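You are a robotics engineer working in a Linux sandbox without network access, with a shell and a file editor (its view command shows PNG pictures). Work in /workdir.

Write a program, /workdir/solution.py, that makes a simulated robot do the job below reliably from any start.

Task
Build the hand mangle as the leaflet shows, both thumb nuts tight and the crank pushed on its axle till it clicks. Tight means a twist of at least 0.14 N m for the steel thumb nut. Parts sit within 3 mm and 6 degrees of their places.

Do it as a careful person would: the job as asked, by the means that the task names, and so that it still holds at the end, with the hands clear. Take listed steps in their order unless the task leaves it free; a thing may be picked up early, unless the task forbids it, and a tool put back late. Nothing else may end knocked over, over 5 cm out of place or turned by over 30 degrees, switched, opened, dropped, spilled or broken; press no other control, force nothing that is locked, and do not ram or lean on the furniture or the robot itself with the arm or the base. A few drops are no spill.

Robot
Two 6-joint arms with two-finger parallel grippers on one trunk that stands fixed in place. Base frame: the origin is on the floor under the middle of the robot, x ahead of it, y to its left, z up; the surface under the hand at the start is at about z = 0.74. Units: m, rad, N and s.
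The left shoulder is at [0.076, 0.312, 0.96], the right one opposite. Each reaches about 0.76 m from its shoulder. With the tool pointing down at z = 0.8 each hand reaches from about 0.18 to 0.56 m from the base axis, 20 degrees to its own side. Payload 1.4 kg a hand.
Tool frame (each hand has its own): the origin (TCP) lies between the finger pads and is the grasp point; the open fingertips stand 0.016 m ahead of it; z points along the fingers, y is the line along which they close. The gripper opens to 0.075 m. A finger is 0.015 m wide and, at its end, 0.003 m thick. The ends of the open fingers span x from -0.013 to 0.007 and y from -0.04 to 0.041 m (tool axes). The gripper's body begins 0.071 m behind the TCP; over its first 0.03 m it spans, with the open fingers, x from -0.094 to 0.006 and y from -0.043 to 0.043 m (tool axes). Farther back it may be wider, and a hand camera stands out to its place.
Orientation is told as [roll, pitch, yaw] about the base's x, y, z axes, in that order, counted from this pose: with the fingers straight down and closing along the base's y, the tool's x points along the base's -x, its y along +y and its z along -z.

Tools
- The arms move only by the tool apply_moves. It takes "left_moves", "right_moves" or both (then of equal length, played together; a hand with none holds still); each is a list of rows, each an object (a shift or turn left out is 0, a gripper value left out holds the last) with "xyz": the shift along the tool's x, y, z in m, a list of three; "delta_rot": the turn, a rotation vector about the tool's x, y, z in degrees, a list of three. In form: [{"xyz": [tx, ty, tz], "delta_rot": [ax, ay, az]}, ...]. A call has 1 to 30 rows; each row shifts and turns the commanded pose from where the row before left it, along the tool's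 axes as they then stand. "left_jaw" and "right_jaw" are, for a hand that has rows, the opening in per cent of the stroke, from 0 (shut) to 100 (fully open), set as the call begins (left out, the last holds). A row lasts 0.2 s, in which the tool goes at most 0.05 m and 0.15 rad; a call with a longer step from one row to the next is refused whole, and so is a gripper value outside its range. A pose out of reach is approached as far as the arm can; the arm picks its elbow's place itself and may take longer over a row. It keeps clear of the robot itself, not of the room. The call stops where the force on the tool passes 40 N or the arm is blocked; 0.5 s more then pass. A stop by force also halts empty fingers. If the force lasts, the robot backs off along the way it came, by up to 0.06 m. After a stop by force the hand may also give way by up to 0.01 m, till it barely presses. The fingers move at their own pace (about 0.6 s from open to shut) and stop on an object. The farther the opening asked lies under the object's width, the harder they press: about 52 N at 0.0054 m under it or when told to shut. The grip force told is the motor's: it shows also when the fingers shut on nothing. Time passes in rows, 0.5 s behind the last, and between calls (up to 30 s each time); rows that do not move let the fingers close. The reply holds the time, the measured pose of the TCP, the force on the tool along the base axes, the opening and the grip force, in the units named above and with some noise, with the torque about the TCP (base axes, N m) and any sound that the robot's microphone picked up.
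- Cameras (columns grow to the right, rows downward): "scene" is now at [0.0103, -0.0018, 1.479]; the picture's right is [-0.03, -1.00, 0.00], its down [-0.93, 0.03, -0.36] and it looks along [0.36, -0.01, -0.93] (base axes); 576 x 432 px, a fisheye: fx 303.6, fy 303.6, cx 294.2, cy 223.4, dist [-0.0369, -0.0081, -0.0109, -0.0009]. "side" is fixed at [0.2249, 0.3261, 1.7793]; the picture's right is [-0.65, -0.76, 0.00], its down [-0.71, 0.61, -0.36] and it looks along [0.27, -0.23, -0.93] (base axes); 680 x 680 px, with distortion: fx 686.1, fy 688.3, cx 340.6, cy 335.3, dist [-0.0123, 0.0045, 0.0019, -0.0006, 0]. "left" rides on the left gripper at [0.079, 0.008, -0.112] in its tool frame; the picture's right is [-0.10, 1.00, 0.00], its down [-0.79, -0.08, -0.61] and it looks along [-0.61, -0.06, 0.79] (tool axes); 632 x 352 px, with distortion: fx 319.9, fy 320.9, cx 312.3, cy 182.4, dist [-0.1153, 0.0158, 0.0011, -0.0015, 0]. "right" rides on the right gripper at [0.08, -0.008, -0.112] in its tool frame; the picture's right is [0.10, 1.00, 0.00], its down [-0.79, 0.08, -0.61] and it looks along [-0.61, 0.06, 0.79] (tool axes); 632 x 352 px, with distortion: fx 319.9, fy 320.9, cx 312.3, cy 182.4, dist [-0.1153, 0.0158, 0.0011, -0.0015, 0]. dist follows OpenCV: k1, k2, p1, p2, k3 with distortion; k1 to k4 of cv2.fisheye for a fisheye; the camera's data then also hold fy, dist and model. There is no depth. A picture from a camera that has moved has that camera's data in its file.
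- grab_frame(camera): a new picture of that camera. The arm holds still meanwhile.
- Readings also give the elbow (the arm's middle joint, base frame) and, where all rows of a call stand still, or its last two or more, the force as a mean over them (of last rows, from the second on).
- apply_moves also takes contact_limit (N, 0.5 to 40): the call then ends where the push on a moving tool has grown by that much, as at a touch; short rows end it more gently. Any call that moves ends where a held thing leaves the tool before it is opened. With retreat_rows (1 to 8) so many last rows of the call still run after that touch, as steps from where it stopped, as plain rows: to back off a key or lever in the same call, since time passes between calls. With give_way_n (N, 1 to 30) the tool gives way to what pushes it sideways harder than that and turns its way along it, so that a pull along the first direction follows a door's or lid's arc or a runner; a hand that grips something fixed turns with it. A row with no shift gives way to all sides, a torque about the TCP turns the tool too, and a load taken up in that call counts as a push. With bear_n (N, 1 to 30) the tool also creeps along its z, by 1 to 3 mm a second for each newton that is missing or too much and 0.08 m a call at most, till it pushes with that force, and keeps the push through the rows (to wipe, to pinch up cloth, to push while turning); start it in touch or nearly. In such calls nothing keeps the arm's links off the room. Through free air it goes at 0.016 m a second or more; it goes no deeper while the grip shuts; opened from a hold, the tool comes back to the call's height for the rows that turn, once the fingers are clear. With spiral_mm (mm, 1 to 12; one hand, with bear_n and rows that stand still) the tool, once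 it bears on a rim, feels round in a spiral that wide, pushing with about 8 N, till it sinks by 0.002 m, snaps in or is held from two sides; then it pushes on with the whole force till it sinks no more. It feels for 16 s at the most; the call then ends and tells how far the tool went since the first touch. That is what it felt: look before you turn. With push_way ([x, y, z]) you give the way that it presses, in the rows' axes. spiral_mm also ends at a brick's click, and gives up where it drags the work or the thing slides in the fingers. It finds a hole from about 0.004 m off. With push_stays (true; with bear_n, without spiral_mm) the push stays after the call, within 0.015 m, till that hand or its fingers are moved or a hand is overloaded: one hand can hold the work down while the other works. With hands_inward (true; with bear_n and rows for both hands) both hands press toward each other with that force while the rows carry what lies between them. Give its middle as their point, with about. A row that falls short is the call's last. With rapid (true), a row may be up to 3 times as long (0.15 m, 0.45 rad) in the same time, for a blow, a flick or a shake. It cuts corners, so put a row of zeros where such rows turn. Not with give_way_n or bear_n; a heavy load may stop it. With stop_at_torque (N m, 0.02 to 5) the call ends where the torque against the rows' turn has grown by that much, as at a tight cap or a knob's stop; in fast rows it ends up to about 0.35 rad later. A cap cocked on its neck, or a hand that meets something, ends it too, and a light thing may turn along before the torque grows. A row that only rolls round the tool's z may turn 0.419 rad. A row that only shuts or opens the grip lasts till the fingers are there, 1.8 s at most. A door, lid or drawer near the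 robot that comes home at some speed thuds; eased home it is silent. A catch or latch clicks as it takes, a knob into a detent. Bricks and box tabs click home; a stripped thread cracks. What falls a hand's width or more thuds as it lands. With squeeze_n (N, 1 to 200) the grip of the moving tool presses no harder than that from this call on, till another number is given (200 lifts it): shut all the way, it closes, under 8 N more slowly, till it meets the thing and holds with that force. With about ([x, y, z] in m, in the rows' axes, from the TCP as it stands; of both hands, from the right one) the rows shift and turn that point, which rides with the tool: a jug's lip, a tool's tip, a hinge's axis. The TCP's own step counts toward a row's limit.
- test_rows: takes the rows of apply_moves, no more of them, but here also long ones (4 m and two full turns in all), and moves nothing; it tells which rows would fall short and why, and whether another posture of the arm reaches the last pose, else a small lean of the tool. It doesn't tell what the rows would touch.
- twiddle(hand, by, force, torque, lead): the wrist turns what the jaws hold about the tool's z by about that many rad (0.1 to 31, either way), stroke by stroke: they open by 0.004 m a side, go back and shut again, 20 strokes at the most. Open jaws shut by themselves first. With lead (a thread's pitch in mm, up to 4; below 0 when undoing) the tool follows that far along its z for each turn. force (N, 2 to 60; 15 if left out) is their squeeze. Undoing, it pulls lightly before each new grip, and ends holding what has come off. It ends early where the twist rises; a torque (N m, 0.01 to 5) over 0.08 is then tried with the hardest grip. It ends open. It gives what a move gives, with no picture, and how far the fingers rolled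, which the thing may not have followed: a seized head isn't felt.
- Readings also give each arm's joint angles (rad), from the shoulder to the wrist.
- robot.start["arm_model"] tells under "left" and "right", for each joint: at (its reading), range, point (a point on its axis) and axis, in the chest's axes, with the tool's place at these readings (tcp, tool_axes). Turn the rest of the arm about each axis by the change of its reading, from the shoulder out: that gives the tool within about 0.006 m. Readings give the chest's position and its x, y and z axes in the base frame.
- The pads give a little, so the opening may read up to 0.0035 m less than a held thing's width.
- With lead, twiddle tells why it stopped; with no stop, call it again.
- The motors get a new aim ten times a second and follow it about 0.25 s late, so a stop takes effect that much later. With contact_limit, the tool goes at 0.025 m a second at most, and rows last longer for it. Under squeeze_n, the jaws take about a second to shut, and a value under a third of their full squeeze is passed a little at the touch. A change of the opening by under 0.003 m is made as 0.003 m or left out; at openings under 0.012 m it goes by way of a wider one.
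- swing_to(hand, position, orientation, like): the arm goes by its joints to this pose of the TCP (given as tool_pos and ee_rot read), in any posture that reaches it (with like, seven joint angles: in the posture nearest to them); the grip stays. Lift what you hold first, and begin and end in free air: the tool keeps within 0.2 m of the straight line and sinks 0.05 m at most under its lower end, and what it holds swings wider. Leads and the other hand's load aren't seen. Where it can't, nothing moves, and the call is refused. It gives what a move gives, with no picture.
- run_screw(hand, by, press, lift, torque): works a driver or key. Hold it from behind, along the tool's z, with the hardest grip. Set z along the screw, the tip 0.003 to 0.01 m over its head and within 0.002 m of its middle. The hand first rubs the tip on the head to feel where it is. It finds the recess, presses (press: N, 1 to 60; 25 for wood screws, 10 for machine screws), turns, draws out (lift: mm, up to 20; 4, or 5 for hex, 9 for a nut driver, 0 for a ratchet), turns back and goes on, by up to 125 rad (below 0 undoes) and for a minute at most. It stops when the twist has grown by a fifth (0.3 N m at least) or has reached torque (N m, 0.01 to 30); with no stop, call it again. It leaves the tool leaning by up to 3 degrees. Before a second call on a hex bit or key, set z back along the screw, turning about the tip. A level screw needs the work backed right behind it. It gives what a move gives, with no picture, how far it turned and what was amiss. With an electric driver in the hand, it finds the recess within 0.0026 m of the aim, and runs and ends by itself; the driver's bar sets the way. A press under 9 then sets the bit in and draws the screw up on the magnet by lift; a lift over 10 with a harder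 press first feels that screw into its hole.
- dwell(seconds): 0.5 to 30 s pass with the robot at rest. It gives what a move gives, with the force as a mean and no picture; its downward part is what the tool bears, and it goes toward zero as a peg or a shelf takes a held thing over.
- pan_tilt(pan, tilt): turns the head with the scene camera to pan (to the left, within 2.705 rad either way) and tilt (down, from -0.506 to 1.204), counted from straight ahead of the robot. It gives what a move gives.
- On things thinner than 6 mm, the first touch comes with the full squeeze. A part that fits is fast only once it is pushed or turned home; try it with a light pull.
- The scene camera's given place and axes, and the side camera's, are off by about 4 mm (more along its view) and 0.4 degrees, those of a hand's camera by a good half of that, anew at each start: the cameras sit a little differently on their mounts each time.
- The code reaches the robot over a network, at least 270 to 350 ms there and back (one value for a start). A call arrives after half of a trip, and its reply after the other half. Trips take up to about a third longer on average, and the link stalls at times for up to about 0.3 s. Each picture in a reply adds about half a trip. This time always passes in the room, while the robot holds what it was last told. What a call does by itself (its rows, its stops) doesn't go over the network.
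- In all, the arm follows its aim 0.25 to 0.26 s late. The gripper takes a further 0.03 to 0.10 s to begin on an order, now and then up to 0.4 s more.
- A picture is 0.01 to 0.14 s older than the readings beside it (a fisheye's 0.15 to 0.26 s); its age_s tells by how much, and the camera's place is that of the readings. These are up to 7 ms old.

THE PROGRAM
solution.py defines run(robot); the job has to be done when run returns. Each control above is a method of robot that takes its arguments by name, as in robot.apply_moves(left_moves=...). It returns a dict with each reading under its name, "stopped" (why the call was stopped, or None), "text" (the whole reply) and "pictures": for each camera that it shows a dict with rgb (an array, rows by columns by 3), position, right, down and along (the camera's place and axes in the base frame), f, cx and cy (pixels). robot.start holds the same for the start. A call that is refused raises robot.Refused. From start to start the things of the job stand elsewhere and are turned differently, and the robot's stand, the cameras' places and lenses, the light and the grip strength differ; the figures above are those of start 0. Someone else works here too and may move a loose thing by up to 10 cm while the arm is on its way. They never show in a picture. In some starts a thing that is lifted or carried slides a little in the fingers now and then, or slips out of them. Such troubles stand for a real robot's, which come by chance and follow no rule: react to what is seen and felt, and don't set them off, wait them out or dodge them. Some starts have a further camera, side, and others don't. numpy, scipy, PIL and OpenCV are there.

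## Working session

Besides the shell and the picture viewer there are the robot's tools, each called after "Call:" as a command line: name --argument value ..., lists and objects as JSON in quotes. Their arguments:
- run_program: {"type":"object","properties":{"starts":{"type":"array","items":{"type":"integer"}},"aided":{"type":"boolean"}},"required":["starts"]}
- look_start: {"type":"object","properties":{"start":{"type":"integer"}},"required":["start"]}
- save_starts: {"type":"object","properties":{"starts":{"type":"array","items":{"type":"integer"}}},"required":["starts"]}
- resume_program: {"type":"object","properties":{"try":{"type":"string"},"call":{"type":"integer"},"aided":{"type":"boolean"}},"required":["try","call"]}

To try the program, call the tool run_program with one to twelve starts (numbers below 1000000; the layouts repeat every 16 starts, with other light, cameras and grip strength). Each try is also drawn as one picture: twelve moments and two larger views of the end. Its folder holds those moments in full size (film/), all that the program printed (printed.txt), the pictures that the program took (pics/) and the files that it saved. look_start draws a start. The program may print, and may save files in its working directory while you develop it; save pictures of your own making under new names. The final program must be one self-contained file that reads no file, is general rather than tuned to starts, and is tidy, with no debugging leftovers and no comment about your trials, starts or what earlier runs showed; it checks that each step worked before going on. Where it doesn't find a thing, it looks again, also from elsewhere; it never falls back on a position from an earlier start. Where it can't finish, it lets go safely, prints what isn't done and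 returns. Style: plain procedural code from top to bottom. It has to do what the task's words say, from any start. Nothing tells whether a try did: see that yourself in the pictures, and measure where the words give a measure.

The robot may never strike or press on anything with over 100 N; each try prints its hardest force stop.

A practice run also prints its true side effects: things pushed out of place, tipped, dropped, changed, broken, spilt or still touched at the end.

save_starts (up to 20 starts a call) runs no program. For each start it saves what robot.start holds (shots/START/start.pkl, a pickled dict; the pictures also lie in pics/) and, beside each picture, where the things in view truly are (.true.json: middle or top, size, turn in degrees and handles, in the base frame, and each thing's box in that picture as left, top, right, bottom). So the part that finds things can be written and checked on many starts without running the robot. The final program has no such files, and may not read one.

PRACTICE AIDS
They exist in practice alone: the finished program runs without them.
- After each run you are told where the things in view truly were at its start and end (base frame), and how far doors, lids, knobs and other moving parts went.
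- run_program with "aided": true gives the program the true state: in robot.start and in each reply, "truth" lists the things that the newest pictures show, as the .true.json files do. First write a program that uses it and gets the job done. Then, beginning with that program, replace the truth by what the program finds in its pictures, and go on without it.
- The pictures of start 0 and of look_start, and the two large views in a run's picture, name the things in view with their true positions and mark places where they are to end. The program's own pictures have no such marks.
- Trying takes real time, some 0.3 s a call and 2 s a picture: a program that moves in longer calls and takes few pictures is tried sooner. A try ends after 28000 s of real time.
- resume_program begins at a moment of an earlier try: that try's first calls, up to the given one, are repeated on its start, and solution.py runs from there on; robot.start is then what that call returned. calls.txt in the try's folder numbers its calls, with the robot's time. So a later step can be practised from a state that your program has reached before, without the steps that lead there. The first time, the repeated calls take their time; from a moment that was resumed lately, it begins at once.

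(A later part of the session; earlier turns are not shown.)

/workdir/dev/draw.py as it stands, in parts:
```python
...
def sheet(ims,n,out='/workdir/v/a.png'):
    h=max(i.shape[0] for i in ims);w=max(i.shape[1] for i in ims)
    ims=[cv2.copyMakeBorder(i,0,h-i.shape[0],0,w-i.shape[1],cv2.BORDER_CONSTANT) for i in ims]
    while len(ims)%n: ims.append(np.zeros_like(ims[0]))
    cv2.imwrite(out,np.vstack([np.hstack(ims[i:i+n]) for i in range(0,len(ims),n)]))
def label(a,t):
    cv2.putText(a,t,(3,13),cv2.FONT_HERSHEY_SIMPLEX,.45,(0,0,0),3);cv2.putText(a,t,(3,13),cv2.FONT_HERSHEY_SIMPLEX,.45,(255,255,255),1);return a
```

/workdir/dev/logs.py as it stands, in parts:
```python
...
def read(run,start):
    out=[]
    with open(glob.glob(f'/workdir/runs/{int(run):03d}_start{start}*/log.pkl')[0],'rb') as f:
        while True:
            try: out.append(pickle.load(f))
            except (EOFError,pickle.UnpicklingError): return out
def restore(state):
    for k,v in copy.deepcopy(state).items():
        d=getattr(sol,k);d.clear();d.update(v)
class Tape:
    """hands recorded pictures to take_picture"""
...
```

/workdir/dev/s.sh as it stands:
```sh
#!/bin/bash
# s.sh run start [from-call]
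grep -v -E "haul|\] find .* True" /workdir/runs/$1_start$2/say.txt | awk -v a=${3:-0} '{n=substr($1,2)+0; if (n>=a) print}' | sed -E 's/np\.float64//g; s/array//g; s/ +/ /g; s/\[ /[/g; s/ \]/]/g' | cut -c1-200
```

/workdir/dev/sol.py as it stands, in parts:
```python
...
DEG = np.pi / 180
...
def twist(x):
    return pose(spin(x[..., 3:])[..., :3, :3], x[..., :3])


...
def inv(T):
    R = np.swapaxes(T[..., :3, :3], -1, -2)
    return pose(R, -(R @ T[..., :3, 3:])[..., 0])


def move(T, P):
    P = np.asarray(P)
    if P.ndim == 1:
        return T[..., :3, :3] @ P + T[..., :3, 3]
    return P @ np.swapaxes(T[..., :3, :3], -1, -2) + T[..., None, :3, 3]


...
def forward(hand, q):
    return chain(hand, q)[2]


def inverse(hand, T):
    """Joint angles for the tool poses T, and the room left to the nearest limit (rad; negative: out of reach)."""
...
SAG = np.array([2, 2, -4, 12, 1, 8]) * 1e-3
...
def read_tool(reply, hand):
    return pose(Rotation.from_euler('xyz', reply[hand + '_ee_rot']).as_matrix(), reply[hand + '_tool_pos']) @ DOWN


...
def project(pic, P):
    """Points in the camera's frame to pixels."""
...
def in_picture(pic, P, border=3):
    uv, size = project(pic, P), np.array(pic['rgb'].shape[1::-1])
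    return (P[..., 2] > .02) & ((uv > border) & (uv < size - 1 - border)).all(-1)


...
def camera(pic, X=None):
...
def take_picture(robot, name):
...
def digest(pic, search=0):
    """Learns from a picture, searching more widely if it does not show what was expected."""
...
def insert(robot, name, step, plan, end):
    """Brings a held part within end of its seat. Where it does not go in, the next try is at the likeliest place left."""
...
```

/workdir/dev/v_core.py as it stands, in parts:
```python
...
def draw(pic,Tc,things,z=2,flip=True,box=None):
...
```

```bash
cd /workdir && dev/s.sh 014 12 | grep -v retrace | cut -c1-150 | awk 'NR<=135'
```

```text
[27 81s] missing []
[27 81s] STAGE pan [41.4 -377. 9.] up [-0. 0. 1.] ('right', (6.0), ([-8., -330., 0.]), ([0., 0., 1.]), 30, 30)
[33 98s] pick True o 2.2
[42 113s] laid [-6. -329.5 9.] true [-10. -329. 9.] yaw 178.0 tilt 0 est-true [4. -0.5 -0.]
[42 113s] STAGE apron [1.1 -254.7 27.8] up [-0. -0. 1.] ('right', (6.6), ([-136., -170., 0.]), ([0., 0., 1.]), 30, 30)
[45 120s] come_to failed apron [1.7 -247.9 27.8]
[45 120s] pick False o 54.0
[45 120s] STAGE apron [1.7 -247.9 27.8] up [0. -0. 1.] ('right', (6.6), ([-136., -170., 0.]), ([0., 0., 1.]), 30, 30)
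[51 134s] pick True o 39.8
[59 148s] laid [-135.7 -172.4 27.8] true [-139. -160. 22.] yaw -2.0 tilt 68 est-true [3.3 -12.4 5.8]
[59 148s] STAGE upper_bearing_1 [-249.2 -58.9 13.9] up [-0. 0. 1.] ('right', (6.4), ([-200., -266., 0.]), ([0., 0., 1.]), 0, 0)
[66 170s] pick True o 25.1
[74 184s] laid [-199.8 -267.6 13.9] true [-199. -266. 14.] yaw 180.0 tilt 0 est-true [-0.8 -1.6 -0.1]
[74 184s] STAGE upper_bearing_2 [-264.5 54.9 8.1] up [0. 0.6 0.8] ('left', (6.4), ([-136., 150., 0.]), ([0., 0., 1.]), 36, 10)
[81 210s] pick True o 25.1
[89 224s] laid [-137.3 150.1 13.9] true [-137. 150. 14.] yaw -120.0 tilt 0 est-true [-0.3 0.1 -0.1]
[89 224s] STAGE lower_bearing_2 [-246.6 189.6 9.3] up [-0. 0. 1.] ('left', (6.4), ([-104., 214., 0.]), ([0., 0., 1.]), 0, 0)
[95 242s] pick True o 25.6
[103 256s] laid [-104.4 215.6 9.4] true [-104. 216. 9.] yaw -180.0 tilt 0 est-true [-0.4 -0.4 0.4]
[103 256s] STAGE buffer_2 [-169.9 -401.1 -0.8] up [0.1 1. -0.2] ('right', (5.5), ([56., -170., 0.]), ([0., 0., 1.]), 11, 50)
[110 281s] pick True o 15.5
[118 298s] laid [49.3 -173.8 8.1] true [50. -173. 8.] yaw 11.0 tilt 0 est-true [-0.7 -0.8 0.1]
[118 298s] missing []
[153 373s] DRAG True 3.7008980514493346 [442.4 26.9 751.6 -0. 0. -113.] None [449. 30.1 751.]
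[154 373s] board [449. 30.1 751. 0. 0. -104.7]
[154 373s] PLAN 0 pan right score 0.93 w 2 drop 0.0 lean 10 10
[161 393s] pick True o 2.2
[174 420s] lined [0. 0. 0.] [-0.3 -1.7 8.] 1.7 true [1.4 -4. 45.] yaw -96.0 tilt 2 est-true [-1.7 2.5 -6.]
[175 423s] sink -0.8 [-0.8 -2.2 -0.8] 2.4
[185 442s] RELEASE pan True 2.4 true [1.5 -5. 34.] yaw -96.0 tilt 2 est-true [-0.9 4.9 -4.2]
[185 442s] PLAN 1 frame_1 left score 1.27 w 16 drop 0.0 lean 20 20
[191 463s] pick True o 15.5
[197 475s] lined [0. 0. 0.] [-0.5 0.4 141.4] 0.7 true [1.9 96.6 209.] yaw -96.0 tilt 0 est-true [-2.2 1. 1.4]
[203 489s] sink 0.8 [-0.6 -0.1 0.8] 0.7
[207 494s] RELEASE frame_1 True 0.7 true [0.9 96.5 69.] yaw -96.0 tilt 0 est-true [-1.4 0.8 0.4]
[207 494s] PLAN 2 frame_2 left score 1.23 w 16 drop 0.0 lean 40 40
[213 511s] pick True o 15.5
[221 528s] lined [0. 0. 0.] [-0.2 0.1 142.9] 0.3 true [2.2 -97.4 208.] yaw 84.0 tilt 4 est-true [-2.6 0.5 3.9]
[223 532s] sink 143.3 [-0.2 -0.1 142.3] 0.2
[234 552s] lined [0.9 0. 0.] [0.2 -0.2 141.9] 0.4 true [0.3 -98.6 208.] yaw 84.0 tilt 3 est-true [-0.3 1.3 3.]
[236 556s] sink 143.4 [-0.3 -0.4 142.5] 0.6
[239 560s] lined [0.6 1.2 0.] [0.7 1.3 142.] 1.5 true [1.1 -96.5 208.] yaw 84.0 tilt 3 est-true [-0.6 0.9 3.]
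[241 564s] sink 143.1 [0.6 1.8 142.2] 2.0
[248 576s] lined [-1.5 0.3 0.] [-2.3 0.8 139.4] 2.4 true [-1.8 -97.8 204.] yaw 84.0 tilt 2 est-true [-0.6 1.5 4.4]
[258 598s] sink 1.7 [-0.6 1. -0.2] 1.3
[262 603s] RELEASE frame_2 True 1.0 true [0.2 -97.6 69.] yaw 84.0 tilt 0 est-true [-0.6 0.7 0.3]
[262 603s] PLAN 3 lower_bearing_2 left score 1.08 w 26 drop 0.0 lean 40 40
[268 622s] pick True o 25.3
[274 634s] lined [0. 0. 0.] [0.7 -0.1 76.4] 0.7 true [-0.1 96.4 130.] yaw -96.0 tilt 0 est-true [0.7 0.7 -0.3]
[278 643s] sink -0.1 [-0.4 -0.1 -0.1] 0.5
[282 648s] RELEASE lower_bearing_2 True 0.6 true [-1.1 96.3 53.] yaw -96.0 tilt 0 est-true [0.6 0.6 0.3]
[282 648s] PLAN 4 lower_bearing_1 left score -5.18 w 26 drop 0.022 lean 20 20
[282 648s] STAGE lower_bearing_1 [-198.2 178.9 9.4] up [0. 0. 1.] ('left', (6.4), ([-200., 182., 0.]), ([0., 0., 1.]), 0, 0)
[288 667s] pick True o 25.6
[296 682s] laid [-201.3 181.9 9.4] true [-202. 180.8 9.] yaw -157.0 tilt 0 est-true [0.7 1.1 0.4]
[296 682s] PLAN 4 lower_bearing_1 right score 0.81 w 26 drop 0.022 lean 50 50
[304 708s] pick True o 25.6
[313 726s] lined [0. 0. 0.] [0.5 -0. 77.] 0.6 true [-7.9 -97.4 132.] yaw 84.0 tilt 3 est-true [8.3 0.8 -1.6]
[315 730s] sink 48.8 [2.9 -0.1 69.9] 3.1
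[327 753s] lined [-0.9 0. 0.] [-2.4 -0.3 75.9] 2.4 true [-7.8 -98.4 130.] yaw 87.0 tilt 5 est-true [4.6 1.7 -0.8]
[329 758s] sink 49.1 [1.9 0.6 70.1] 2.1
[339 776s] lined [-0.6 0.3 0.] [-0.1 0.4 77.4] 0.4 true [0.1 -96.6 132.] yaw 85.0 tilt 12 est-true [-0.6 -0.3 -1.3]
[346 791s] sink -0.7 [0.2 -1. 21.3] 1.0
[350 796s] RELEASE lower_bearing_1 True 0.9 true [-0.8 -97.7 54.] yaw 85.0 tilt 4 est-true [0.8 0.3 -0.2]
[350 796s] PLAN 5 lower_roller left score 1.28 w 34 drop 0.0 lean 10 14
[358 822s] pick True o 33.5
[366 839s] lined [0. 0. 0.] [0.2 0.8 61.9] 1.0 true [0. -0.1 126.] yaw 174.0 tilt 90 est-true [-0. 0.6 0.4]
[373 853s] sink 4.8 [-2.2 0.7 2.8] 2.4
[380 865s] sink 3.6 [-2.5 0. 1.6] 2.6
[386 874s] sink -0.9 [-1. -5.1 -0.9] 5.3
[390 880s] RELEASE lower_roller True 1.3 true [-0.1 0.9 65.] yaw 174.0 tilt 91 est-true [-0.1 -0.5 -0.1]
[390 880s] PLAN 6 upper_roller left score 1.12 w 34 drop 0.0 lean 10 22
[396 897s] pick True o 33.5
[407 920s] lined [0. 0. 0.] [0.2 -0.9 27.3] 1.2 true [-2.2 -17.4 130.] yaw -6.0 tilt 90 est-true [2.4 5. -4.2]
[411 928s] sink 1.5 [0.3 -1.2 0.6] 1.2
[415 933s] RELEASE upper_roller True 1.6 true [-1.4 -15.3 99.] yaw -6.0 tilt 89 est-true [0.4 4.1 -0.1]
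[415 933s] PLAN 7 upper_bearing_2 left score 0.99 w 26 drop 0.007 lean 10 10
[421 950s] pick True o 25.1
[427 961s] lined [0. 0. 0.] [0.5 0.2 19.9] 0.5 true [-0.1 96.4 134.] yaw -96.0 tilt 0 est-true [0.3 1.1 0.2]
[429 966s] sink -1.4 [0.1 0.4 5.6] 0.4
[433 971s] RELEASE upper_bearing_2 True 0.9 true [-1.1 96.3 114.] yaw -98.0 tilt 1 est-true [0.9 1.4 0.3]
[433 971s] PLAN 8 upper_bearing_1 right score 0.80 w 26 drop 0.007 lean 0 0
[440 992s] pick True o 25.1
[446 1004s] lined [0. 0. 0.] [0.7 -0.3 18.] 0.8 true [0.2 -97.6 131.] yaw 84.0 tilt 0 est-true [0.2 0.4 1.3]
[448 1009s] sink 10.3 [0.9 0.8 16.3] 1.3
[451 1014s] lined [-0.6 0.3 0.] [-0.6 -0. 19.1] 0.6 true [-0.8 -97.7 132.] yaw 84.0 tilt 0 est-true [-0.1 1. 1.3]
[453 1018s] sink 8.4 [-0.6 -0.6 14.5] 0.9
[460 1031s] lined [0.3 1.2 0.] [0.7 0.8 20.9] 1.1 true [1.1 -96.5 134.] yaw 84.0 tilt 0 est-true [-0.5 0.4 1.1]
[462 1035s] sink 10.3 [-0.2 0.6 16.4] 0.7
[465 1040s] lined [-0.3 -1.5 0.] [0.2 -1.1 19.2] 1.2 true [0.3 -98.6 132.] yaw 84.0 tilt 0 est-true [-0.5 0.5 1.5]
[467 1044s] sink 10.2 [-0.3 -0.8 16.2] 1.0
[472 1053s] lined [-1.2 1.2 0.] [-0.8 1.8 20.5] 2.0 true [-1. -95.7 133.] yaw 84.0 tilt 0 est-true [-0. 0.5 1.7]
[474 1057s] sink 10.6 [-1.3 1.9 16.7] 2.3
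[477 1062s] lined [-1.5 -0.6 0.] [-1.3 0. 19.2] 1.4 true [-0.8 -97.7 132.] yaw 84.0 tilt 0 est-true [-0.8 0.8 1.5]
[479 1066s] sink 10.5 [-2.2 -0.5 16.6] 2.3
[486 1079s] lined [1.8 0. 0.] [2. -0.4 19.8] 2.1 true [2.3 -98.4 133.] yaw 84.0 tilt 0 est-true [-0.7 1.1 1.1]
[488 1083s] sink 10.5 [1.9 -1. 16.5] 2.1
[491 1088s] lined [-1.2 -1.5 0.] [-1.5 -1.2 19.7] 2.0 true [-1.7 -98.8 133.] yaw 84.0 tilt 0 est-true [-0.1 0.4 1.]
[493 1092s] sink 10.6 [-1.4 -0.4 16.6] 1.5
[498 1101s] lined [1.2 1.5 0.] [1.1 1.4 18.1] 1.8 true [1.1 -96.5 131.] yaw 84.0 tilt 0 est-true [-0.3 0.9 1.3]
[500 1105s] sink 10.6 [0.5 1.5 16.6] 1.7
[503 1110s] lined [0.3 -2.1 0.] [0.2 -1.6 21.4] 1.6 true [0.4 -99.6 134.] yaw 84.0 tilt 0 est-true [-0.6 1. 1.7]
[505 1114s] sink 8.7 [-0.2 -1.1 14.8] 1.2
[510 1122s] lined [-2.1 0.6 0.] [-2.3 1. 19.8] 2.6 true [-1.9 -96.8 132.] yaw 84.0 tilt 0 est-true [-0.8 0.8 2.1]
[512 1127s] sink 10.4 [-3.2 1. 16.4] 3.4
[521 1143s] lined [1.8 -1.8 0.] [1.3 -2. 20.8] 2.4 true [1.4 -99.5 133.] yaw 84.0 tilt 0 est-true [-0.4 0.4 2.]
[523 1148s] sink 10.6 [1.1 -2.1 16.6] 2.4
[524 1149s] Stopped in try_step does not go in
[534 1168s] laid [-203.2 -262.8 14.] true [-203.6 -262.8 14.] yaw 175.0 tilt 0 est-true [0.5 0.1 0.]
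[534 1168s] freed
[534 1168s] PLAN 8 upper_bearing_1 right score 0.91 w 26 drop 0.007 lean 0 0
[542 1189s] pick True o 25.1
[548 1201s] lined [0. 0. 0.] [-0.2 -0.7 19.2] 0.8 true [-0.7 -98.7 132.] yaw 84.0 tilt 0 est-true [-0. 0.7 1.4]
[550 1206s] sink 10.3 [-1.3 -1.7 16.3] 2.3
[555 1214s] lined [0.3 0.6 0.] [-0.3 0.5 18.5] 0.6 true [-0.8 -97.7 131.] yaw 84.0 tilt 0 est-true [0.1 1.1 1.7]
[557 1219s] sink 10.6 [-0.8 -0.4 16.7] 1.0
[568 1240s] lined [1.2 0. 0.] [0.4 -1.5 17.] 1.6 true [0.4 -99.6 130.] yaw 84.0 tilt 1 est-true [-0.3 0.8 1.2]
[570 1244s] sink 10.4 [1. -1. 16.4] 1.5
[581 1264s] lined [1.2 0.3 0.] [-0.2 -0.6 16.9] 0.7 true [0.3 -98.6 130.] yaw 84.0 tilt 0 est-true [-0.8 0.9 1.1]
[583 1269s] sink 8.6 [0.2 -0.5 14.6] 0.6
[594 1289s] lined [1.2 0.6 0.] [-1. -0.8 16.8] 1.2 true [-0.7 -98.7 130.] yaw 84.0 tilt 0 est-true [-0.5 0.8 1.1]
[596 1293s] sink 8.1 [-0.3 -1.3 14.1] 1.4
[607 1314s] lined [1.2 0.6 0.] [-3.4 -1.4 16.8] 3.7 true [-3.7 -99. 130.] yaw 84.0 tilt 1 est-true [0.1 0.4 1.1]
[609 1318s] sink 8.4 [-3.3 -2. 14.5] 4.0
[620 1338s] lined [1.2 0.6 0.] [-1.3 -2.2 16.9] 2.6 true [-1.6 -99.8 130.] yaw 84.0 tilt 1 est-true [0. 0.4 1.2]
[622 1343s] sink 8.0 [-1.9 -1.9 14.] 2.7
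[633 1363s] lined [1.2 0.6 0.] [-3.3 -1.7 17.] 3.8 true [-3.6 -100. 130.] yaw 84.0 tilt 1 est-true [0. 1. 1.3]
[635 1368s] sink 8.1 [-4.1 -2.1 14.1] 4.7
[646 1388s] lined [1.2 0.6 0.] [-3.6 -2.1 16.9] 4.2 true [-3.6 -100. 130.] yaw 84.0 tilt 1 est-true [-0.4 0.7 1.2]
[648 1392s] sink 8.2 [-4.3 -2.6 14.3] 5.2
[659 1412s] lined [1.2 0.6 0.] [-4.9 -1.5 16.7] 5.2 true [-4.7 -99.1 130.] yaw 85.0 tilt 1 est-true [-0.4 0.3 1.]
[661 1417s] sink 7.7 [-6.3 -1. 13.7] 6.5
[672 1437s] lined [1.2 0.6 0.] [-3.3 -1.5 16.7] 3.7 true [-3.7 -99. 130.] yaw 84.0 tilt 1 est-true [0.1 0.3 1.]
[674 1442s] sink 8.3 [-4.5 -0.5 14.4] 4.8
[685 1462s] lined [1.2 0.6 0.] [-3.3 -2.1 17.] 4.0 true [-3.6 -100. 130.] yaw 84.0 tilt 1 est-true [-0.1 0.7 1.2]
```

```bash
cd /workdir/dev && cat logs.py t_k.py t_n.py | head -90; cat > t_u.py <<'E'
"""lag (q - aim) over a run, smoothed"""
import sys,numpy as np,logs
from sol import *
np.set_printoptions(precision=0,suppress=True,linewidth=200)
L=[r for r in logs.read(sys.argv[1],sys.argv[2]) if r['kind']=='move']
hand=sys.argv[3];rows=[]
for r in L:
    if r['name']=='swing_to' and r['options']['hand']==hand: print(r['call'],'swing')
    if r['name']=='apply_moves' and hand+'_moves' in r['rows']:
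        q=inverse(hand,read_tool(r['reply'],hand))[0]
        rows.append((q-r['aims'][hand]-SAG)*1e3)
        if len(rows)==20:
            print(r['call'],np.median(rows,0),np.percentile(rows,15,axis=0),np.percentile(rows,85,axis=0));rows=[]
E
python3 t_u.py 014 2 left
```

```text
import pickle,glob,numpy as np,copy
import sol
def read(run,start):
    out=[]
    with open(glob.glob(f'/workdir/runs/{int(run):03d}_start{start}*/log.pkl')[0],'rb') as f:
        while True:
            try: out.append(pickle.load(f))
            except (EOFError,pickle.UnpicklingError): return out
def restore(state):
    for k,v in copy.deepcopy(state).items():
        d=getattr(sol,k);d.clear();d.update(v)
class Tape:
    """hands recorded pictures to take_picture"""
    def __init__(s,rec=None): s.rec=rec
    def grab_frame(s,camera): return s.rec['reply']
    def pan_tilt(s,**k): return s.last
    def dwell(s,**k): return s.last
def replay(L):
    """re-runs the belief over a survey log; yields each hand picture before it is digested"""
    sol.begin(L[0]['reply']);tape=Tape()
    for rec in L[1:]:
        if rec['kind']=='move':
            sol.note(rec['reply']);tape.last=rec['reply']
            for h,a in rec['aims'].items(): sol.arms[h]['aim']=a
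        elif rec['kind']=='picture':
            tape.rec=rec
            if rec['camera']=='scene': sol.find_board(tape)
            else: yield sol.take_picture(tape,rec['camera'])
NAMES={'drip pan':'pan','side frame':'frame','lower bearing':'lower_bearing','upper bearing':'upper_bearing','rubber buffer':'buffer','lower roller':'lower_roller','upper roller':'upper_roller','pressure bar':'bar','feed apron':'apron','steel thumb nut':'nut','mangle crank':'crank'}
def layout(s):
    """true middles on the board at the start: (kind, middle, yaw, tilt), and the board origin"""
    import json
    out=[]
    for f in glob.glob(f'/workdir/shots/{s%16}/pics/*.true.json'):
        for t in json.load(open(f))['things']:
            if t['name'] in NAMES and not any(o['centre']==t['centre'] for o in out): out.append(t)
    o=np.array([t['centre'] for t in out if t['name']=='pressure bar'][0])+[.19,.01,-.015]
    return [(NAMES[t['name']],np.array(t['centre'])-o,t['yaw'],t['tilt']) for t in out],o
"""list the calls of a run: t_k.py run start first last"""
import sys,numpy as np,sol,logs
np.set_printoptions(precision=1,suppress=True,linewidth=200)
L=logs.read(sys.argv[1],sys.argv[2]);a,b=int(sys.argv[3]),int(sys.argv[4])
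for r in L:
    if r['kind']=='picture': logs.restore(r['state'])
    if not a<=r['call']<=b: continue
    if r['kind']=='move':
        R=r['reply'];hs=[k[:-6] for k in r['rows']] or [r['options'].get('hand','left')]
        s=f"{r['call']:3d} {r['time']:6.1f} {r['name'][:5]} "
        for h in hs:
            q=sol.inverse(h,sol.read_tool(R,h))[0]
            if sol.arms: sol.arms[h]['q']=q;sol.arms[h]['aim']=r['aims'][h];p=sol.tool(h)[:3,3]*1e3
            else: p=0
            s+=f"{h[0]} n{len(r['rows'].get(h+'_moves',[]))} p{p} lag{((q-r['aims'][h])*1e3).round().astype(int)} F{np.array(R[h+'_contact_force'])} o{R[h+'_opening']*1e3:.1f} g{R[h+'_gripper_force']:.0f} "
        print(s,{k:(round(v,1) if isinstance(v,float) else v) for k,v in r['options'].items() if k not in('like','position','orientation')} or '',R['stopped'] or '')
    elif r['kind']=='picture': print(f"{r['call']:3d} {r['time']:6.1f} PIC",r['camera'])
"""overlay sheet of logged pictures: t_n.py run start call[,call..] [zoom] [box] - belief as it was after the picture"""
import sys,numpy as np,sol,logs,draw,copy
L=logs.read(sys.argv[1],sys.argv[2]);calls=[int(c) for c in sys.argv[3].split(',')];z=float(sys.argv[4]) if len(sys.argv)>4 else 1
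box=eval(sys.argv[5]) if len(sys.argv)>5 else None
P=[r for r in L if r['kind']=='picture'];ims=[]
for c in calls:
    r=[r for r in P if r['call']>=c][0];logs.restore(r['state']);sol.album.clear()
    pic=sol.look(logs.Tape(r),r['camera']) if r['camera']!='scene' else sol.digest(sol.take_picture(logs.Tape(r),'scene'))
    print(r['call'],round(pic['match'],2),{k:(round(float(m),2),round(a)) for k,(m,a) in pic['matches'].items()})
    ims.append(draw.label(draw.overlay(pic,z,box=box),str(r['call'])))
draw.sheet(ims,max(1,min(len(ims),int(1300/ims[0].shape[1]))))
61 [ -0. -11.   3. -12.  -0. -11.] [ -4. -25. -11. -23. -11. -17.] [ 4. 16. 22.  1.  8.  4.]
132 [ -1. -14.   8.  -3.   5.  -3.] [ -7. -20.  -7. -18. -15. -17.] [ 3. 18. 15.  1.  8.  1.]
172 [ -9. -11.   4.  -8.  -5. -18.] [-12. -17. -11. -23. -13. -21.] [ -3.  24.  20.  -3.   9. -12.]
197 [ 22.  48. -15. -95. -54.   6.] [  13.   31.  -22. -105.  -61.   -5.] [ 24.  54.  -7. -59. -22.  13.]
321 [ -5.  -1.   8. -11.  -8. -15.] [ -7. -22.  -0. -28. -12. -18.] [ 0. 25. 32.  5. -6.  0.]
349 [ -8.   5.   7.  -3. -11. -15.] [ -9.  -8.  -3. -27. -14. -17.] [ -7.  25.  34.  13. -10. -14.]
377 [-10.   2.  -4.   5. -10. -17.] [-11. -13. -14. -12. -13. -19.] [ -8.  46.   7.  12.   5. -14.]
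404 [ -6.   9.  -3.  -7.  -4. -15.] [-11. -18. -15. -22. -22. -17.] [ 2. 49. 24. 16. 16. -7.]
429 [ -4.  -6.  -6.   9.  -6. -10.] [ -9. -11. -12. -13. -20. -17.] [ 2. 32.  1. 24. 16.  1.]
480 [ -7.   3.  -7.  13. -10. -13.] [-10. -13. -11. -16. -22. -15.] [ 1. 13.  7. 19.  3.  4.]
507 [ -3.  -0.  -8.   5.   3. -12.] [ -7. -18. -19.  -8. -10. -20.] [ 2. 15. -1. 50. 14. -2.]
528 [ 13. -23. -22. -30.  24. -17.] [ 11. -65. -58. -58.   7. -26.] [ 15. -16.  -2.  70.  59. -12.]
549 [ 14. -24. -18. -22.  29. -20.] [ 10. -65. -39. -56.  15. -31.] [ 17. -15.  -4.  62.  62. -13.]
569 [ 11. -24. -20. -18.  24. -17.] [  5. -67. -43. -48.  13. -28.] [ 14. -13.  -7.  69.  66. -10.]
598 [ -3.  -4. -20.   1.  -7. -12.] [ -5. -11. -35. -13.  -9. -14.] [ -1.  29.  -6.   6.  -5. -11.]
627 [ -1.  -4. -29.  -0.  -6. -11.] [ -5. -18. -43. -10.  -8. -13.] [ -0.  31. -14.  18.  -5.  -9.]
657 [ -6.  -6. -21.  -7.  -9. -13.] [ -7. -14. -38. -17. -11. -16.] [ -5.   5.  -8.  17.  -7. -11.]
685 [ -8.  -3.  -8. -13.  -9. -13.] [-10. -13. -22. -29. -12. -18.] [ -7.  27.   8.  -9.  -5. -12.]
715 [-10. -11.   4. -29. -10. -16.] [-12. -15.  -3. -49. -12. -19.] [ -6.  27.  23. -21.  -8. -15.]
748 [-12. -16.  12. -29. -11. -18.] [-17. -29.  -6. -39. -13. -20.] [ -8. -12.  27.  -6.  -8. -16.]
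777 [-17. -24.  26. -32. -11. -21.] [-19. -42.   1. -61. -12. -23.] [-16.  24.  60. -13. -10. -19.]
809 [-20. -40.  29. -26. -12. -24.] [-23. -59.  14. -48. -14. -27.] [-19. -22.  47. -15. -11. -22.]
841 [-22. -46.  39. -30. -12. -24.] [-26. -69.  30. -71. -16. -26.] [-20.   6.  55. -24.  -9. -22.]
869 [-27.   6.  50. -71. -15. -26.] [-30. -58.  37. -89. -18. -31.] [-21.  24.  69. -33.  -9. -18.]
902 [-29. -65.  62. -52. -15. -28.] [-31. -86.  44. -63. -17. -30.] [-27. -58.  87. -38. -11. -26.]
```

```bash
cd /workdir/dev && cat > t_v.py <<'E'
import sys,numpy as np,logs
from sol import *
np.set_printoptions(precision=0,suppress=True,linewidth=200)
L=[r for r in logs.read(sys.argv[1],sys.argv[2]) if r['kind']=='move']
hand=sys.argv[3]
def sim(f):
    T=None;out=[]
    for r in L:
        if r['name']!='apply_moves' or hand+'_moves' not in r['rows']: continue
        if r['call']<575: T=forward(hand,r['aims'][hand]);continue
        for row in r['rows'][hand+'_moves']:
            t,w=f(np.array(row['xyz']),np.array(row['delta_rot']))
            T=T@twist(np.r_[t,w*DEG])
        out.append((inverse(hand,read_tool(r['reply'],hand))[0]-inverse(hand,T)[0]-SAG)*1e3)
    return np.median(out[:30],0),np.median(out[-40:],0)
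print(sim(lambda t,w:(t,w)))
for a,b in ((3,9),(4,9),(9,1),(9,2),(4,1),(4,2)): print(a,b,sim(lambda t,w:(t.round(a),w.round(b))))
for e in (1e-4,3e-4,5e-4,1e-3): print('dead',e,sim(lambda t,w:(t*(np.linalg.norm(t)>e),w)),sim(lambda t,w:(t,w*(np.linalg.norm(w)>e*200))))
r=[r for r in L if r['call']==800][0];print(r['reply']['text'])
E
python3 t_v.py 014 2 left; python3 t_k.py 014 2 765 800 | cut -c1-150
```

```text
(array([ -3.,  -5., -26.,  -0.,  -6., -12.]), array([-28., -59.,  60., -54., -15., -28.]))
3 9 (array([ 20., -51.,  34., -13.,  -4.,  10.]), array([ 204., -480., 1106., -668.,   11.,  203.]))
4 9 (array([ -3.,  -9., -22.,   1.,  -6., -12.]), array([ -8., -29., -44.,  31., -12.,  -8.]))
9 1 (array([  3.,   2., -37.,   8.,   8.,  -6.]), array([  21.,  -72.,   90., -107.,  126.,   71.]))
9 2 (array([ -3.,  -4., -27.,   1.,  -6., -12.]), array([-26., -54.,  55., -51., -10., -34.]))
4 1 (array([  3.,  -2., -32.,   9.,   8.,  -6.]), array([ 40., -46.,  -6., -20., 128.,  92.]))
4 2 (array([ -3.,  -8., -23.,   2.,  -6., -12.]), array([ -6., -24., -49.,  35.,  -8., -13.]))
dead 0.0001 (array([ -3.,  -5., -26.,  -0.,  -6., -12.]), array([-28., -59.,  60., -54., -15., -28.])) (array([ -3.,  -4., -26.,   1.,  -6., -12.]), array([-28., -54.,  55., -50., -15., -28.]))
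dead 0.0003 (array([ -3.,  -5., -26.,  -0.,  -6., -12.]), array([-28., -59.,  60., -54., -15., -28.])) (array([ -3.,  -4., -26.,   1.,  -6., -12.]), array([-28., -57.,  59., -53., -14., -26.]))
dead 0.0005 (array([ -3.,  -5., -26.,  -0.,  -6., -12.]), array([-28., -59.,  60., -54., -15., -28.])) (array([ -3.,  -4., -26.,   1.,  -6., -12.]), array([-32., -59.,  61., -49., -30., -35.]))
dead 0.001 (array([ -3.,  -3., -20.,  -7.,  -6., -12.]), array([-28., -53.,  90., -92., -15., -28.])) (array([  1.,  -6., -23.,  -4.,  -4., -12.]), array([ -20., -109.,  142., -160.,  -75.,  -86.]))
765 1740.7 apply l n13 p[ -2.6  98.5 140.8] lag[-17 -26  26 -22 -11 -17] F[1.1 0.1 6.4] o24.8 g54   
766 1740.7 PIC left
767 1743.3 apply l n5 p[ -2.   98.4 140.3] lag[-16 -39  -3  14  -9 -17] F[-0.1  0.3 11.1] o24.8 g54   
768 1745.1 apply l n5 p[ -2.6  98.3 140. ] lag[-15 -53  -2  -4 -11 -12] F[ 0.1  0.4 13.7] o24.8 g53   
769 1746.8 apply l n4 p[ -1.3  97.1 149.1] lag[-15  29  56 -51  -8 -11] F[ 0.2  0.4 -1.8] o24.8 g54   
770 1750.1 apply l n12 p[ -3.   97.7 140.9] lag[-19 -25  21 -16 -11 -16] F[1.7 0.2 7.3] o24.8 g54   
771 1750.1 PIC left
772 1754.2 apply l n13 p[ -3.6  96.5 140.9] lag[-17 -25  22 -16  -9 -13] F[1.3 0.1 7.5] o24.8 g54   
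773 1754.2 PIC left
774 1756.8 apply l n5 p[ -3.3  96.1 140.3] lag[-16 -37  -4  15 -10 -14] F[ 0.   0.5 13.5] o24.8 g54   
775 1758.6 apply l n5 p[ -3.7  96.1 140. ] lag[-15 -51  -2  -4 -11 -12] F[ 0.2  0.1 13.9] o24.8 g55   
776 1760.3 apply l n4 p[ -3.1  95.6 148. ] lag[-16  31  58 -51  -9 -15] F[ 0.3  0.3 -1.1] o24.8 g54   
777 1763.6 apply l n12 p[ -2.   97.2 139.3] lag[-16 -21  22 -19 -11 -14] F[0.7 0.1 4.6] o24.8 g54   
778 1763.6 PIC left
779 1767.7 apply l n13 p[ -2.2  98.2 139.3] lag[-17 -26  36 -33 -10 -16] F[0.3 0.2 3.3] o24.8 g53   
780 1767.7 PIC left
781 1770.3 apply l n5 p[ -1.5  97.9 138. ] lag[-16 -39   6   3  -8 -14] F[-0.3  0.2 11.1] o24.8 g54   
782 1772.2 apply l n5 p[ -1.9  98.  137.6] lag[-17 -53   1  -7 -15 -15] F[ 0.1  0.5 13.2] o24.8 g54   
783 1773.8 apply l n4 p[ -1.6  98.3 149.3] lag[-17  25  63 -53 -10 -14] F[-0.4  0.1 -0.3] o24.8 g54   
784 1777.1 apply l n12 p[ -3.5  97.9 141. ] lag[-19 -33  35 -26 -12 -16] F[ 0.9 -0.8  8. ] o24.8 g54   
785 1777.1 PIC left
786 1781.2 apply l n13 p[ -5.   97.5 140.8] lag[-18 -34  23 -10 -12 -16] F[1.  0.2 9.5] o24.8 g54   
787 1781.2 PIC left
788 1785.3 apply l n13 p[ -4.5  97.8 140.6] lag[-19 -40  32 -19 -13 -14] F[ 2.5 -0.6 10.9] o24.8 g54   
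789 1785.3 PIC left
790 1789.7 apply l n13 p[ -3.7  99.  140.8] lag[-22 -37  24 -14 -11 -19] F[ 1.  -0.2 10.1] o24.8 g54   
791 1789.7 PIC left
792 1793.9 apply l n13 p[ -5.8  95.8 140.7] lag[-17 -31  13   2 -12 -16] F[ 1.1  0.3 10.1] o24.8 g54   
793 1793.9 PIC left
794 1796.4 apply l n5 p[ -6.5  96.  140.2] lag[-17 -57  17  -3 -11 -15] F[ 0.7  0.9 14.2] o24.8 g54   
795 1798.2 apply l n5 p[ -7.1  96.4 140.1] lag[-17 -65  11 -13 -14 -13] F[-0.6  0.7 13.6] o24.8 g54   
796 1799.9 apply l n4 p[ -5.5  96.3 151.7] lag[-18  13  72 -66 -12 -13] F[ 0.9 -0.3  0.3] o24.8 g54   
797 1803.2 apply l n12 p[ -3.5  97.7 140.9] lag[-19 -33  26 -16 -15 -16] F[2.1 0.8 9.2] o24.8 g54   
798 1803.2 PIC left
799 1807.3 apply l n13 p[ -5.6  98.  141.1] lag[-18 -33  20  -3 -10 -12] F[ 1.4 -0.1 10.3] o24.8 g54   
800 1807.3 PIC leftTraceback (most recent call last):
  File "/workdir/dev/t_v.py", line 19, in <module>
    r=[r for r in L if r['call']==800][0];print(r['reply']['text'])
      ~~~~~~~~~~~~~~~~~~~~~~~~~~~~~~~~^^^
IndexError: list index out of range
```

```bash
cd /workdir/dev && cat > /tmp/a.py <<'E'
import sys; sys.path.insert(0,'/workdir/dev')
import numpy as np,logs
from sol import *
np.set_printoptions(precision=3,suppress=True,linewidth=200)
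for run,st,calls,hand in ((14,1,(266,268,290,316),'left'),(14,3,(82,269),None)):
  for r in logs.read(run,st):
    if r['kind']=='move' and r['call'] in calls:
        h=hand or list(r['rows'])[0][:-6]
        q=inverse(h,read_tool(r['reply'],h))[0]
        print(st,r['call'],h,q,r['aims'][h],'F',r['reply'][h+'_contact_force'],r['reply'][h+'_tool_pos'],r['reply'][h+'_elbow'],[l for l in r['reply']['text'].split('\n') if not l.startswith(('left', 'right', 'chest', 'head', 'time'))])
E
python3 /tmp/a.py; python3 t_k.py 014 3 240 253 | cut -c1-170
```

```text
1 266 left [0.576 0.247 2.002 0.361 1.592 1.916] [0.582 0.254 2.001 0.253 1.601 1.946] F [-1.1, 1.7, -1.6] [0.4151, 0.0243, 0.9088] [0.1311, 0.254, 1.216] []
1 268 left [0.576 0.312 1.992 0.329 1.59  1.91 ] [0.576 0.329 1.998 0.167 1.642 1.959] F [-6.0, 3.5, 3.4] [0.4194, 0.0209, 0.8884] [0.1451, 0.245, 1.2109] []
1 290 left [0.58  0.316 1.978 0.344 1.622 1.918] [0.56  0.337 1.988 0.178 1.669 1.973] F [-7.3, 3.0, 8.2] [0.423, 0.0231, 0.8886] [0.1451, 0.244, 1.2109] []
1 316 left [0.488 0.383 1.815 0.603 1.514 1.869] [0.475 0.41  1.829 0.44  1.546 1.924] F [-7.1, 2.4, 10.6] [0.4278, 0.0464, 0.89] [0.165, 0.2438, 1.2049] []
3 82 right [-0.51  -0.435  2.365  1.18   1.567 -0.171] [-0.606  0.003  2.292  0.806  1.666  0.75 ] F [-0.6, -1.3, -0.1] [0.1645, -0.3664, 0.9279] [-0.0201, -0.2549, 1.199] []
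3 269 left [-0.281 -0.302  2.528  0.795  1.625  0.409] [-0.307 -0.26   2.491  0.822  1.47  -1.011] F [-1.1, 0.0, -1.6] [0.2172, 0.3367, 0.8662] [0.0041, 0.284, 1.212] []
240  663.0 apply l n8 p[ 12.7 -98.3 150. ] lag[ -8  -8 -18  30   9  10] F[ 0.4 -0.4 -0.8] o15.6 g57   
241  665.5 apply l n8 p[ 13.8 -96.5 123.6] lag[  0 -13 -11  24   6 -12] F[ 1.2  0.1 -0.4] o15.6 g57   
242  667.4 apply l n5 p[ 12.6 -97.4 114.5] lag[ -7 -10 -16  32   9  -7] F[ 0.3  1.2 -0.6] o15.6 g57   
243  669.3 apply l n5 p[ 13.6 -95.6 114.2] lag[  0 -11  18 -10   8  10] F[-0.8  2.  -1.9] o15.6 g57   
244  671.1 apply l n5 p[ 12.2 -97.2 112.3] lag[ -9 -24  -7 -34  17  -5] F[-1.3  2.9  0.9] o15.6 g57   
245  672.5 apply l n2 p[ 12.7 -96.7 112.1] lag[ -3  17 -23  12   4   3] F[ 0.7 -1.6 -0.6] o15.6 g57   
246  674.0 apply l n2 p[ 12.3 -97.  112.1] lag[ -3  16 -22  12   4   3] F[-0.1 -0.6 -0.1] o22.6 g0  {'left_jaw': 30.1} 
247  676.1 apply l n6 p[-12.6 -94.  137.4] lag[-10  34 -19 -11 -13 -11] F[ 1.2 -2.8  0.4] o22.6 g0   
248  676.1 PIC left
249  682.2 apply l n18 p[-89.  169.7 101.5] lag[-11  15   7  -8 -18  10] F[0.3 1.5 0. ] o0.0 g44  {'left_jaw': 0.0} stopped in row 18 (left hand): the held thing left the
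250  683.7 dwell l n0 p[-89.  170.5 101.2] lag[ -4  17 -17   8   2   3] F[-0.1 -0.7  0.6] o0.0 g43  {'seconds': 0.6} 
251  685.0 apply l n2 p[-89.  170.8 101.2] lag[ -4  17 -19   9  -1   1] F[-0.3  0.3  0.2] o0.0 g44   
252  686.6 apply l n2 p[-89.  170.9 101.2] lag[ -4  17 -19   9  -1   1] F[1.1 0.1 0.3] o6.0 g0  {'left_jaw': 9.3} 
253  688.7 apply l n6 p[-93.6 170.7 137.4] lag[-10  38  -3  -1  -7  -8] F[ 1.1  0.1 -0.8] o6.0 g0   
```

```bash
cd /workdir/dev && python3 t_k.py 014 1 263 269 | cut -c1-150; python3 t_k.py 014 1 287 290 | cut -c1-150; python3 t_n.py 014 1 267,289 1 | cut -c1-400
```

```text
263  607.2 apply l n15 p[-64.9 277.3  27.6] lag[ -7 -20 -21  24   5 -10] F[1.  0.2 1.3] o47.5 g0   
264  609.4 apply l n6 p[-64.7 276.4  27.6] lag[ -6 -22 -20  22   3  -7] F[ 0.9 -0.4  4. ] o33.4 g56  {'left_jaw': 0.0, 'squeeze_n': 200} 
265  611.5 apply l n6 p[-69.4 275.5  53.2] lag[ -6  45   9 -34  -2 -11] F[ 0.6  0.5 -5.4] o33.4 g56   
266  617.1 apply l n23 p[-26.1   1.2 153.9] lag[ -6  -8   1 108  -9 -31] F[-1.1  1.7 -1.6] o33.4 g56   
267  617.1 PIC left
268  620.6 apply l n11 p[-22.5  -1.9 133. ] lag[  0 -17  -6 162 -52 -49] F[-6.   3.5  3.4] o33.4 g55   
269  622.0 dwell l n0 p[-22.1  -1.1 131.7] lag[  0   7  11  49   4 -17] F[-5.4  4.3  4.3] o33.4 g56  {'seconds': 0.6} 
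287  659.8 PIC left
288  663.5 apply l n12 p[-22.1  -3.6 132.6] lag[ 10 -13   3 147 -44 -49] F[-5.   2.9  2.6] o33.4 g56   
289  663.5 PIC left
290  667.5 apply l n13 p[-21.1  -0.8 133.6] lag[ 20 -20  -9 166 -47 -55] F[-7.3  3.   8.2] o33.4 g56   
267 0.82 {'board': (0.91, 18), 'base': (0.9, 118), 'frame_1': (0.81, 17), 'lower_roller': (0.89, 25), 'upper_roller': (0.89, 65), 'bar': (0.93, 67), 'pan': (0.54, 42)}
289 0.79 {'board': (0.9, 36), 'base': (0.84, 111), 'frame_1': (0.93, 13), 'lower_roller': (0.71, 22), 'upper_roller': (0.79, 66), 'bar': (0.92, 57), 'pan': (0.54, 38)}
```

View /workdir/v/a.png

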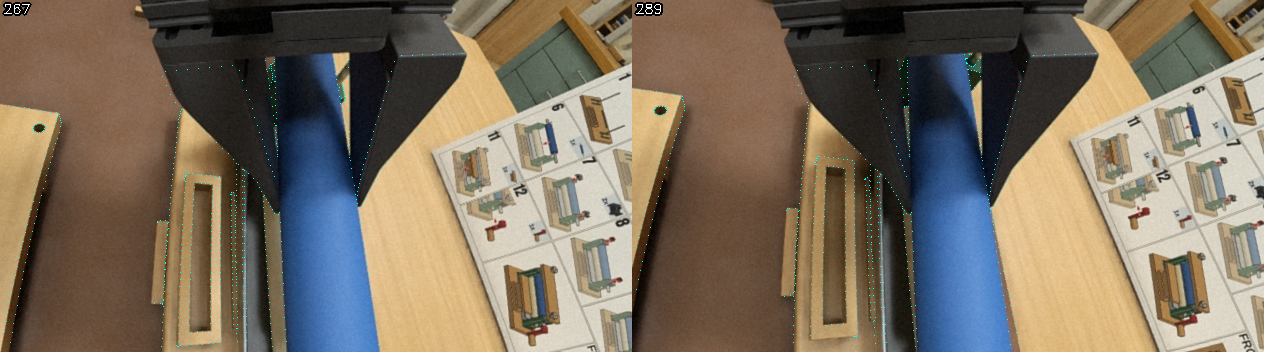

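View /workdir/runs/014_start1/film.png

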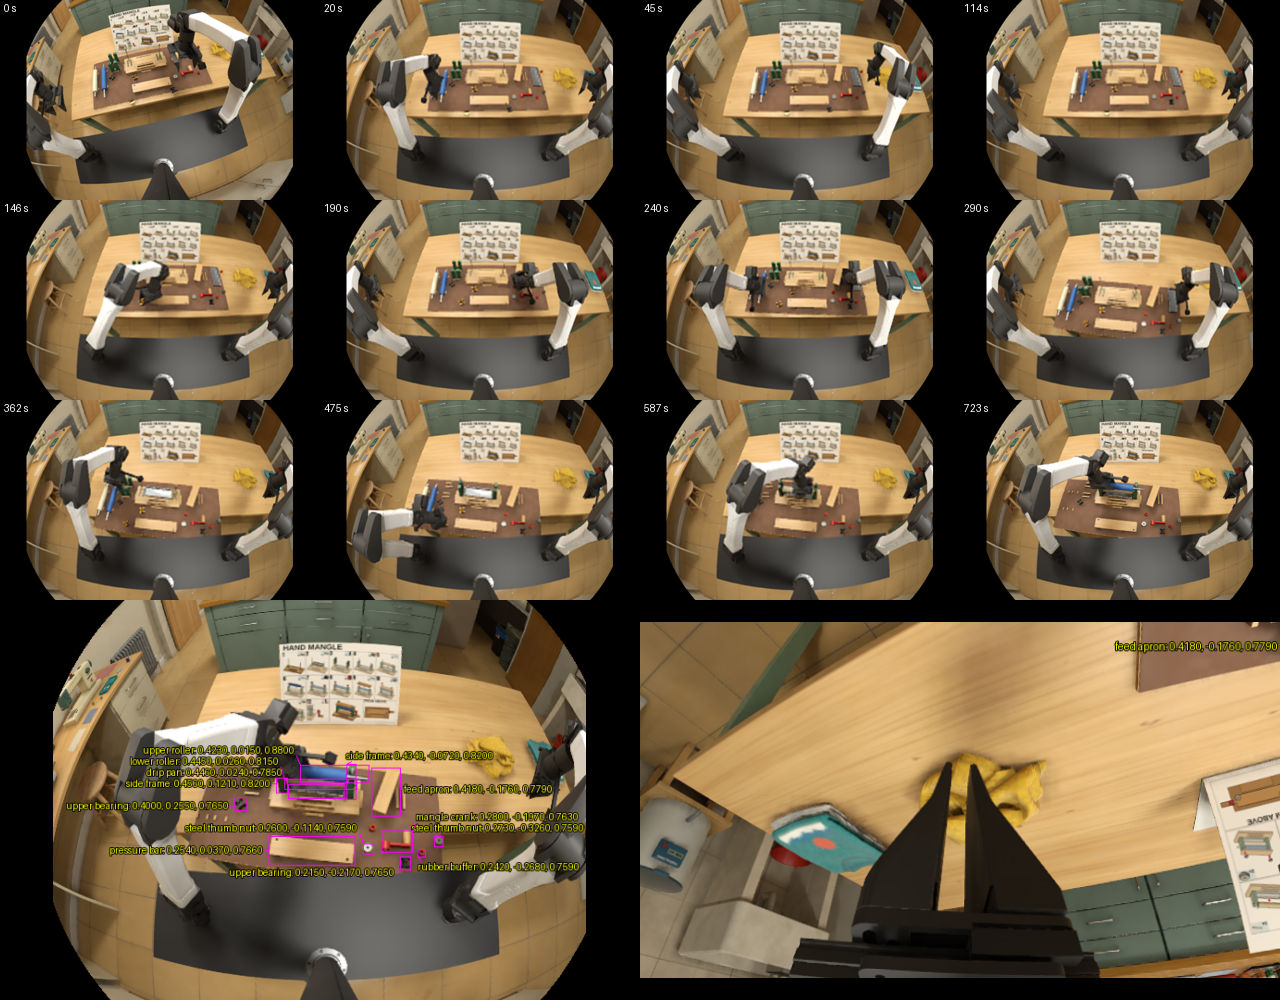

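```bash
cd /workdir/dev && cat draw.py | head -50; cat > t_w.py <<'E'
"""crops round a true board point in all hand pictures of a run up to a call: t_w.py run start x,y,z lastcall [half]"""
import sys,numpy as np,sol,logs,draw,cv2
from sol import *
L=logs.read(sys.argv[1],sys.argv[2]);p=np.array(eval(sys.argv[3]))*1e-3;h=int(sys.argv[5]) if len(sys.argv)>5 else 36
a,b=([0]+[int(c) for c in sys.argv[4].split('-')])[-2:]
ims=[]
for r in L:
    if r['kind']=='picture' and r['camera']!='scene' and a<=r['call']<=b:
        logs.restore(r['state']);pic=take_picture(logs.Tape(r),r['camera']);digest(pic)
        C=move(inv(camera(pic)),p)
        if in_picture(pic,C,5):
            u,v=project(pic,C).round().astype(int);im=np.pad(pic['rgb'],((h,h),(h,h),(0,0)))[v:v+2*h,u:u+2*h]
            ims.append(draw.label(cv2.resize(im,(216,216),interpolation=cv2.INTER_CUBIC),f"{r['call']} d{np.linalg.norm(C):.2f}"))
draw.sheet(ims[:18],6)
E
python3 t_w.py 014 2 -267,-280,1 64
```

```text
import cv2, numpy as np
import sol
def overlay(pic, z=2, names=None, extra=None, box=None):
    a=cv2.resize(pic['rgb'][...,::-1],None,fx=z,fy=z,interpolation=cv2.INTER_CUBIC)
    posed=sol.bodies(pic)
    if extra: posed.update(extra)
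    seen=sol.visible_edges(pic,posed,names or [n for n in posed if n!='palm'])
    for n,i in seen.items():
        uv=sol.project(pic,sol.move(posed[n][1],posed[n][0]['edges'][i,:3]))
        col=(0,255,255) if extra and n in extra else (255,255,0)
        for u,v in ((uv+.5)*z-.5).round().astype(int): a[v:v+1+(z>2),u:u+1+(z>2)]=col
    a=a[::-1,::-1] if pic['hand'] else a
    if box is not None: a=a[max(0,int(box[1]*z)):int(box[3]*z),max(0,int(box[0]*z)):int(box[2]*z)]
    return np.ascontiguousarray(a)
def sheet(ims,n,out='/workdir/v/a.png'):
    h=max(i.shape[0] for i in ims);w=max(i.shape[1] for i in ims)
    ims=[cv2.copyMakeBorder(i,0,h-i.shape[0],0,w-i.shape[1],cv2.BORDER_CONSTANT) for i in ims]
    while len(ims)%n: ims.append(np.zeros_like(ims[0]))
    cv2.imwrite(out,np.vstack([np.hstack(ims[i:i+n]) for i in range(0,len(ims),n)]))
def label(a,t):
    cv2.putText(a,t,(3,13),cv2.FONT_HERSHEY_SIMPLEX,.45,(0,0,0),3);cv2.putText(a,t,(3,13),cv2.FONT_HERSHEY_SIMPLEX,.45,(255,255,255),1);return a
```

View /workdir/v/a.png

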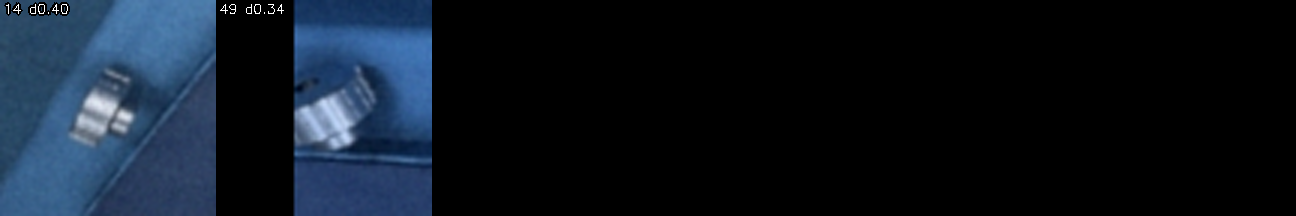

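```bash
cd /workdir/dev && sed -i "s/im=np.pad(pic\['rgb'\]/im=np.pad(pic['rgb'][...,::-1]/" t_w.py; python3 t_n.py 014 2 14,16,18,20,22,24 0.66 | cut -c1-100; python3 t_k.py 014 2 13 25 | cut -c1-100
```

```text
14 0.78 {'board': (0.8, 163), 'base': (0.69, 140), 'bar': (0.91, 127)}
17 0.78 {'board': (0.72, 240), 'base': (0.77, 202), 'frame_1': (0.86, 142), 'frame_2': (0.78, 128), 
19 0.74 {'board': (0.63, 218), 'base': (0.44, 4), 'frame_1': (0.68, 11), 'upper_roller': (0.84, 32),
21 0.7 {'board': (0.71, 170), 'base': (0.65, 44), 'bar': (0.92, 28)}
23 0.54 {'board': (0.54, 154), 'base': (0.7, 26)}
25 0.55 {'board': (0.54, 161), 'base': (0.72, 43)}
 13   26.5 apply l n7 p[-226.5    4.6   91.8] lag[ -2 -22  14  11   2  -2] F[-2.6  2.6  0.3] o0.0 g4
 14   26.5 PIC left
 15   32.9 apply l n24 p[-296.9  550.4  264.9] lag[  5  19 -17  -4  -3   6] F[1.9 1.  1.3] o0.0 g41 
 16   37.4 apply r n18 p[ -96.  -136.6  121.6] lag[  0   1 -21  11  -9  -3] F[-3.2 -1.  -0.2] o74.9 
 17   37.4 PIC right
 18   41.4 apply r n7 p[-221.1 -161.8   86.1] lag[ -4  25 -11  15 -12  -5] F[ 2.2  0.4 -1.6] o0.0 g3
 19   41.4 PIC right
 20   44.4 apply r n8 p[-216.1 -335.    90.7] lag[-3 25 -7  5 -5  3] F[ 2.4 -1.3 -1.1] o0.0 g36  {'r
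 21   44.4 PIC right
 22   47.7 apply r n6 p[-117.7 -359.6  126.3] lag[  7 -24  23 -15  -9  -6] F[-3.5  0.7  0.1] o0.0 g3
 23   47.7 PIC right
 24   50.3 apply r n6 p[ -26.9 -285.4  114.6] lag[  1 -26  26   4  10  -5] F[-3.9  0.3  0.1] o0.0 g3
 25   50.3 PIC right
```

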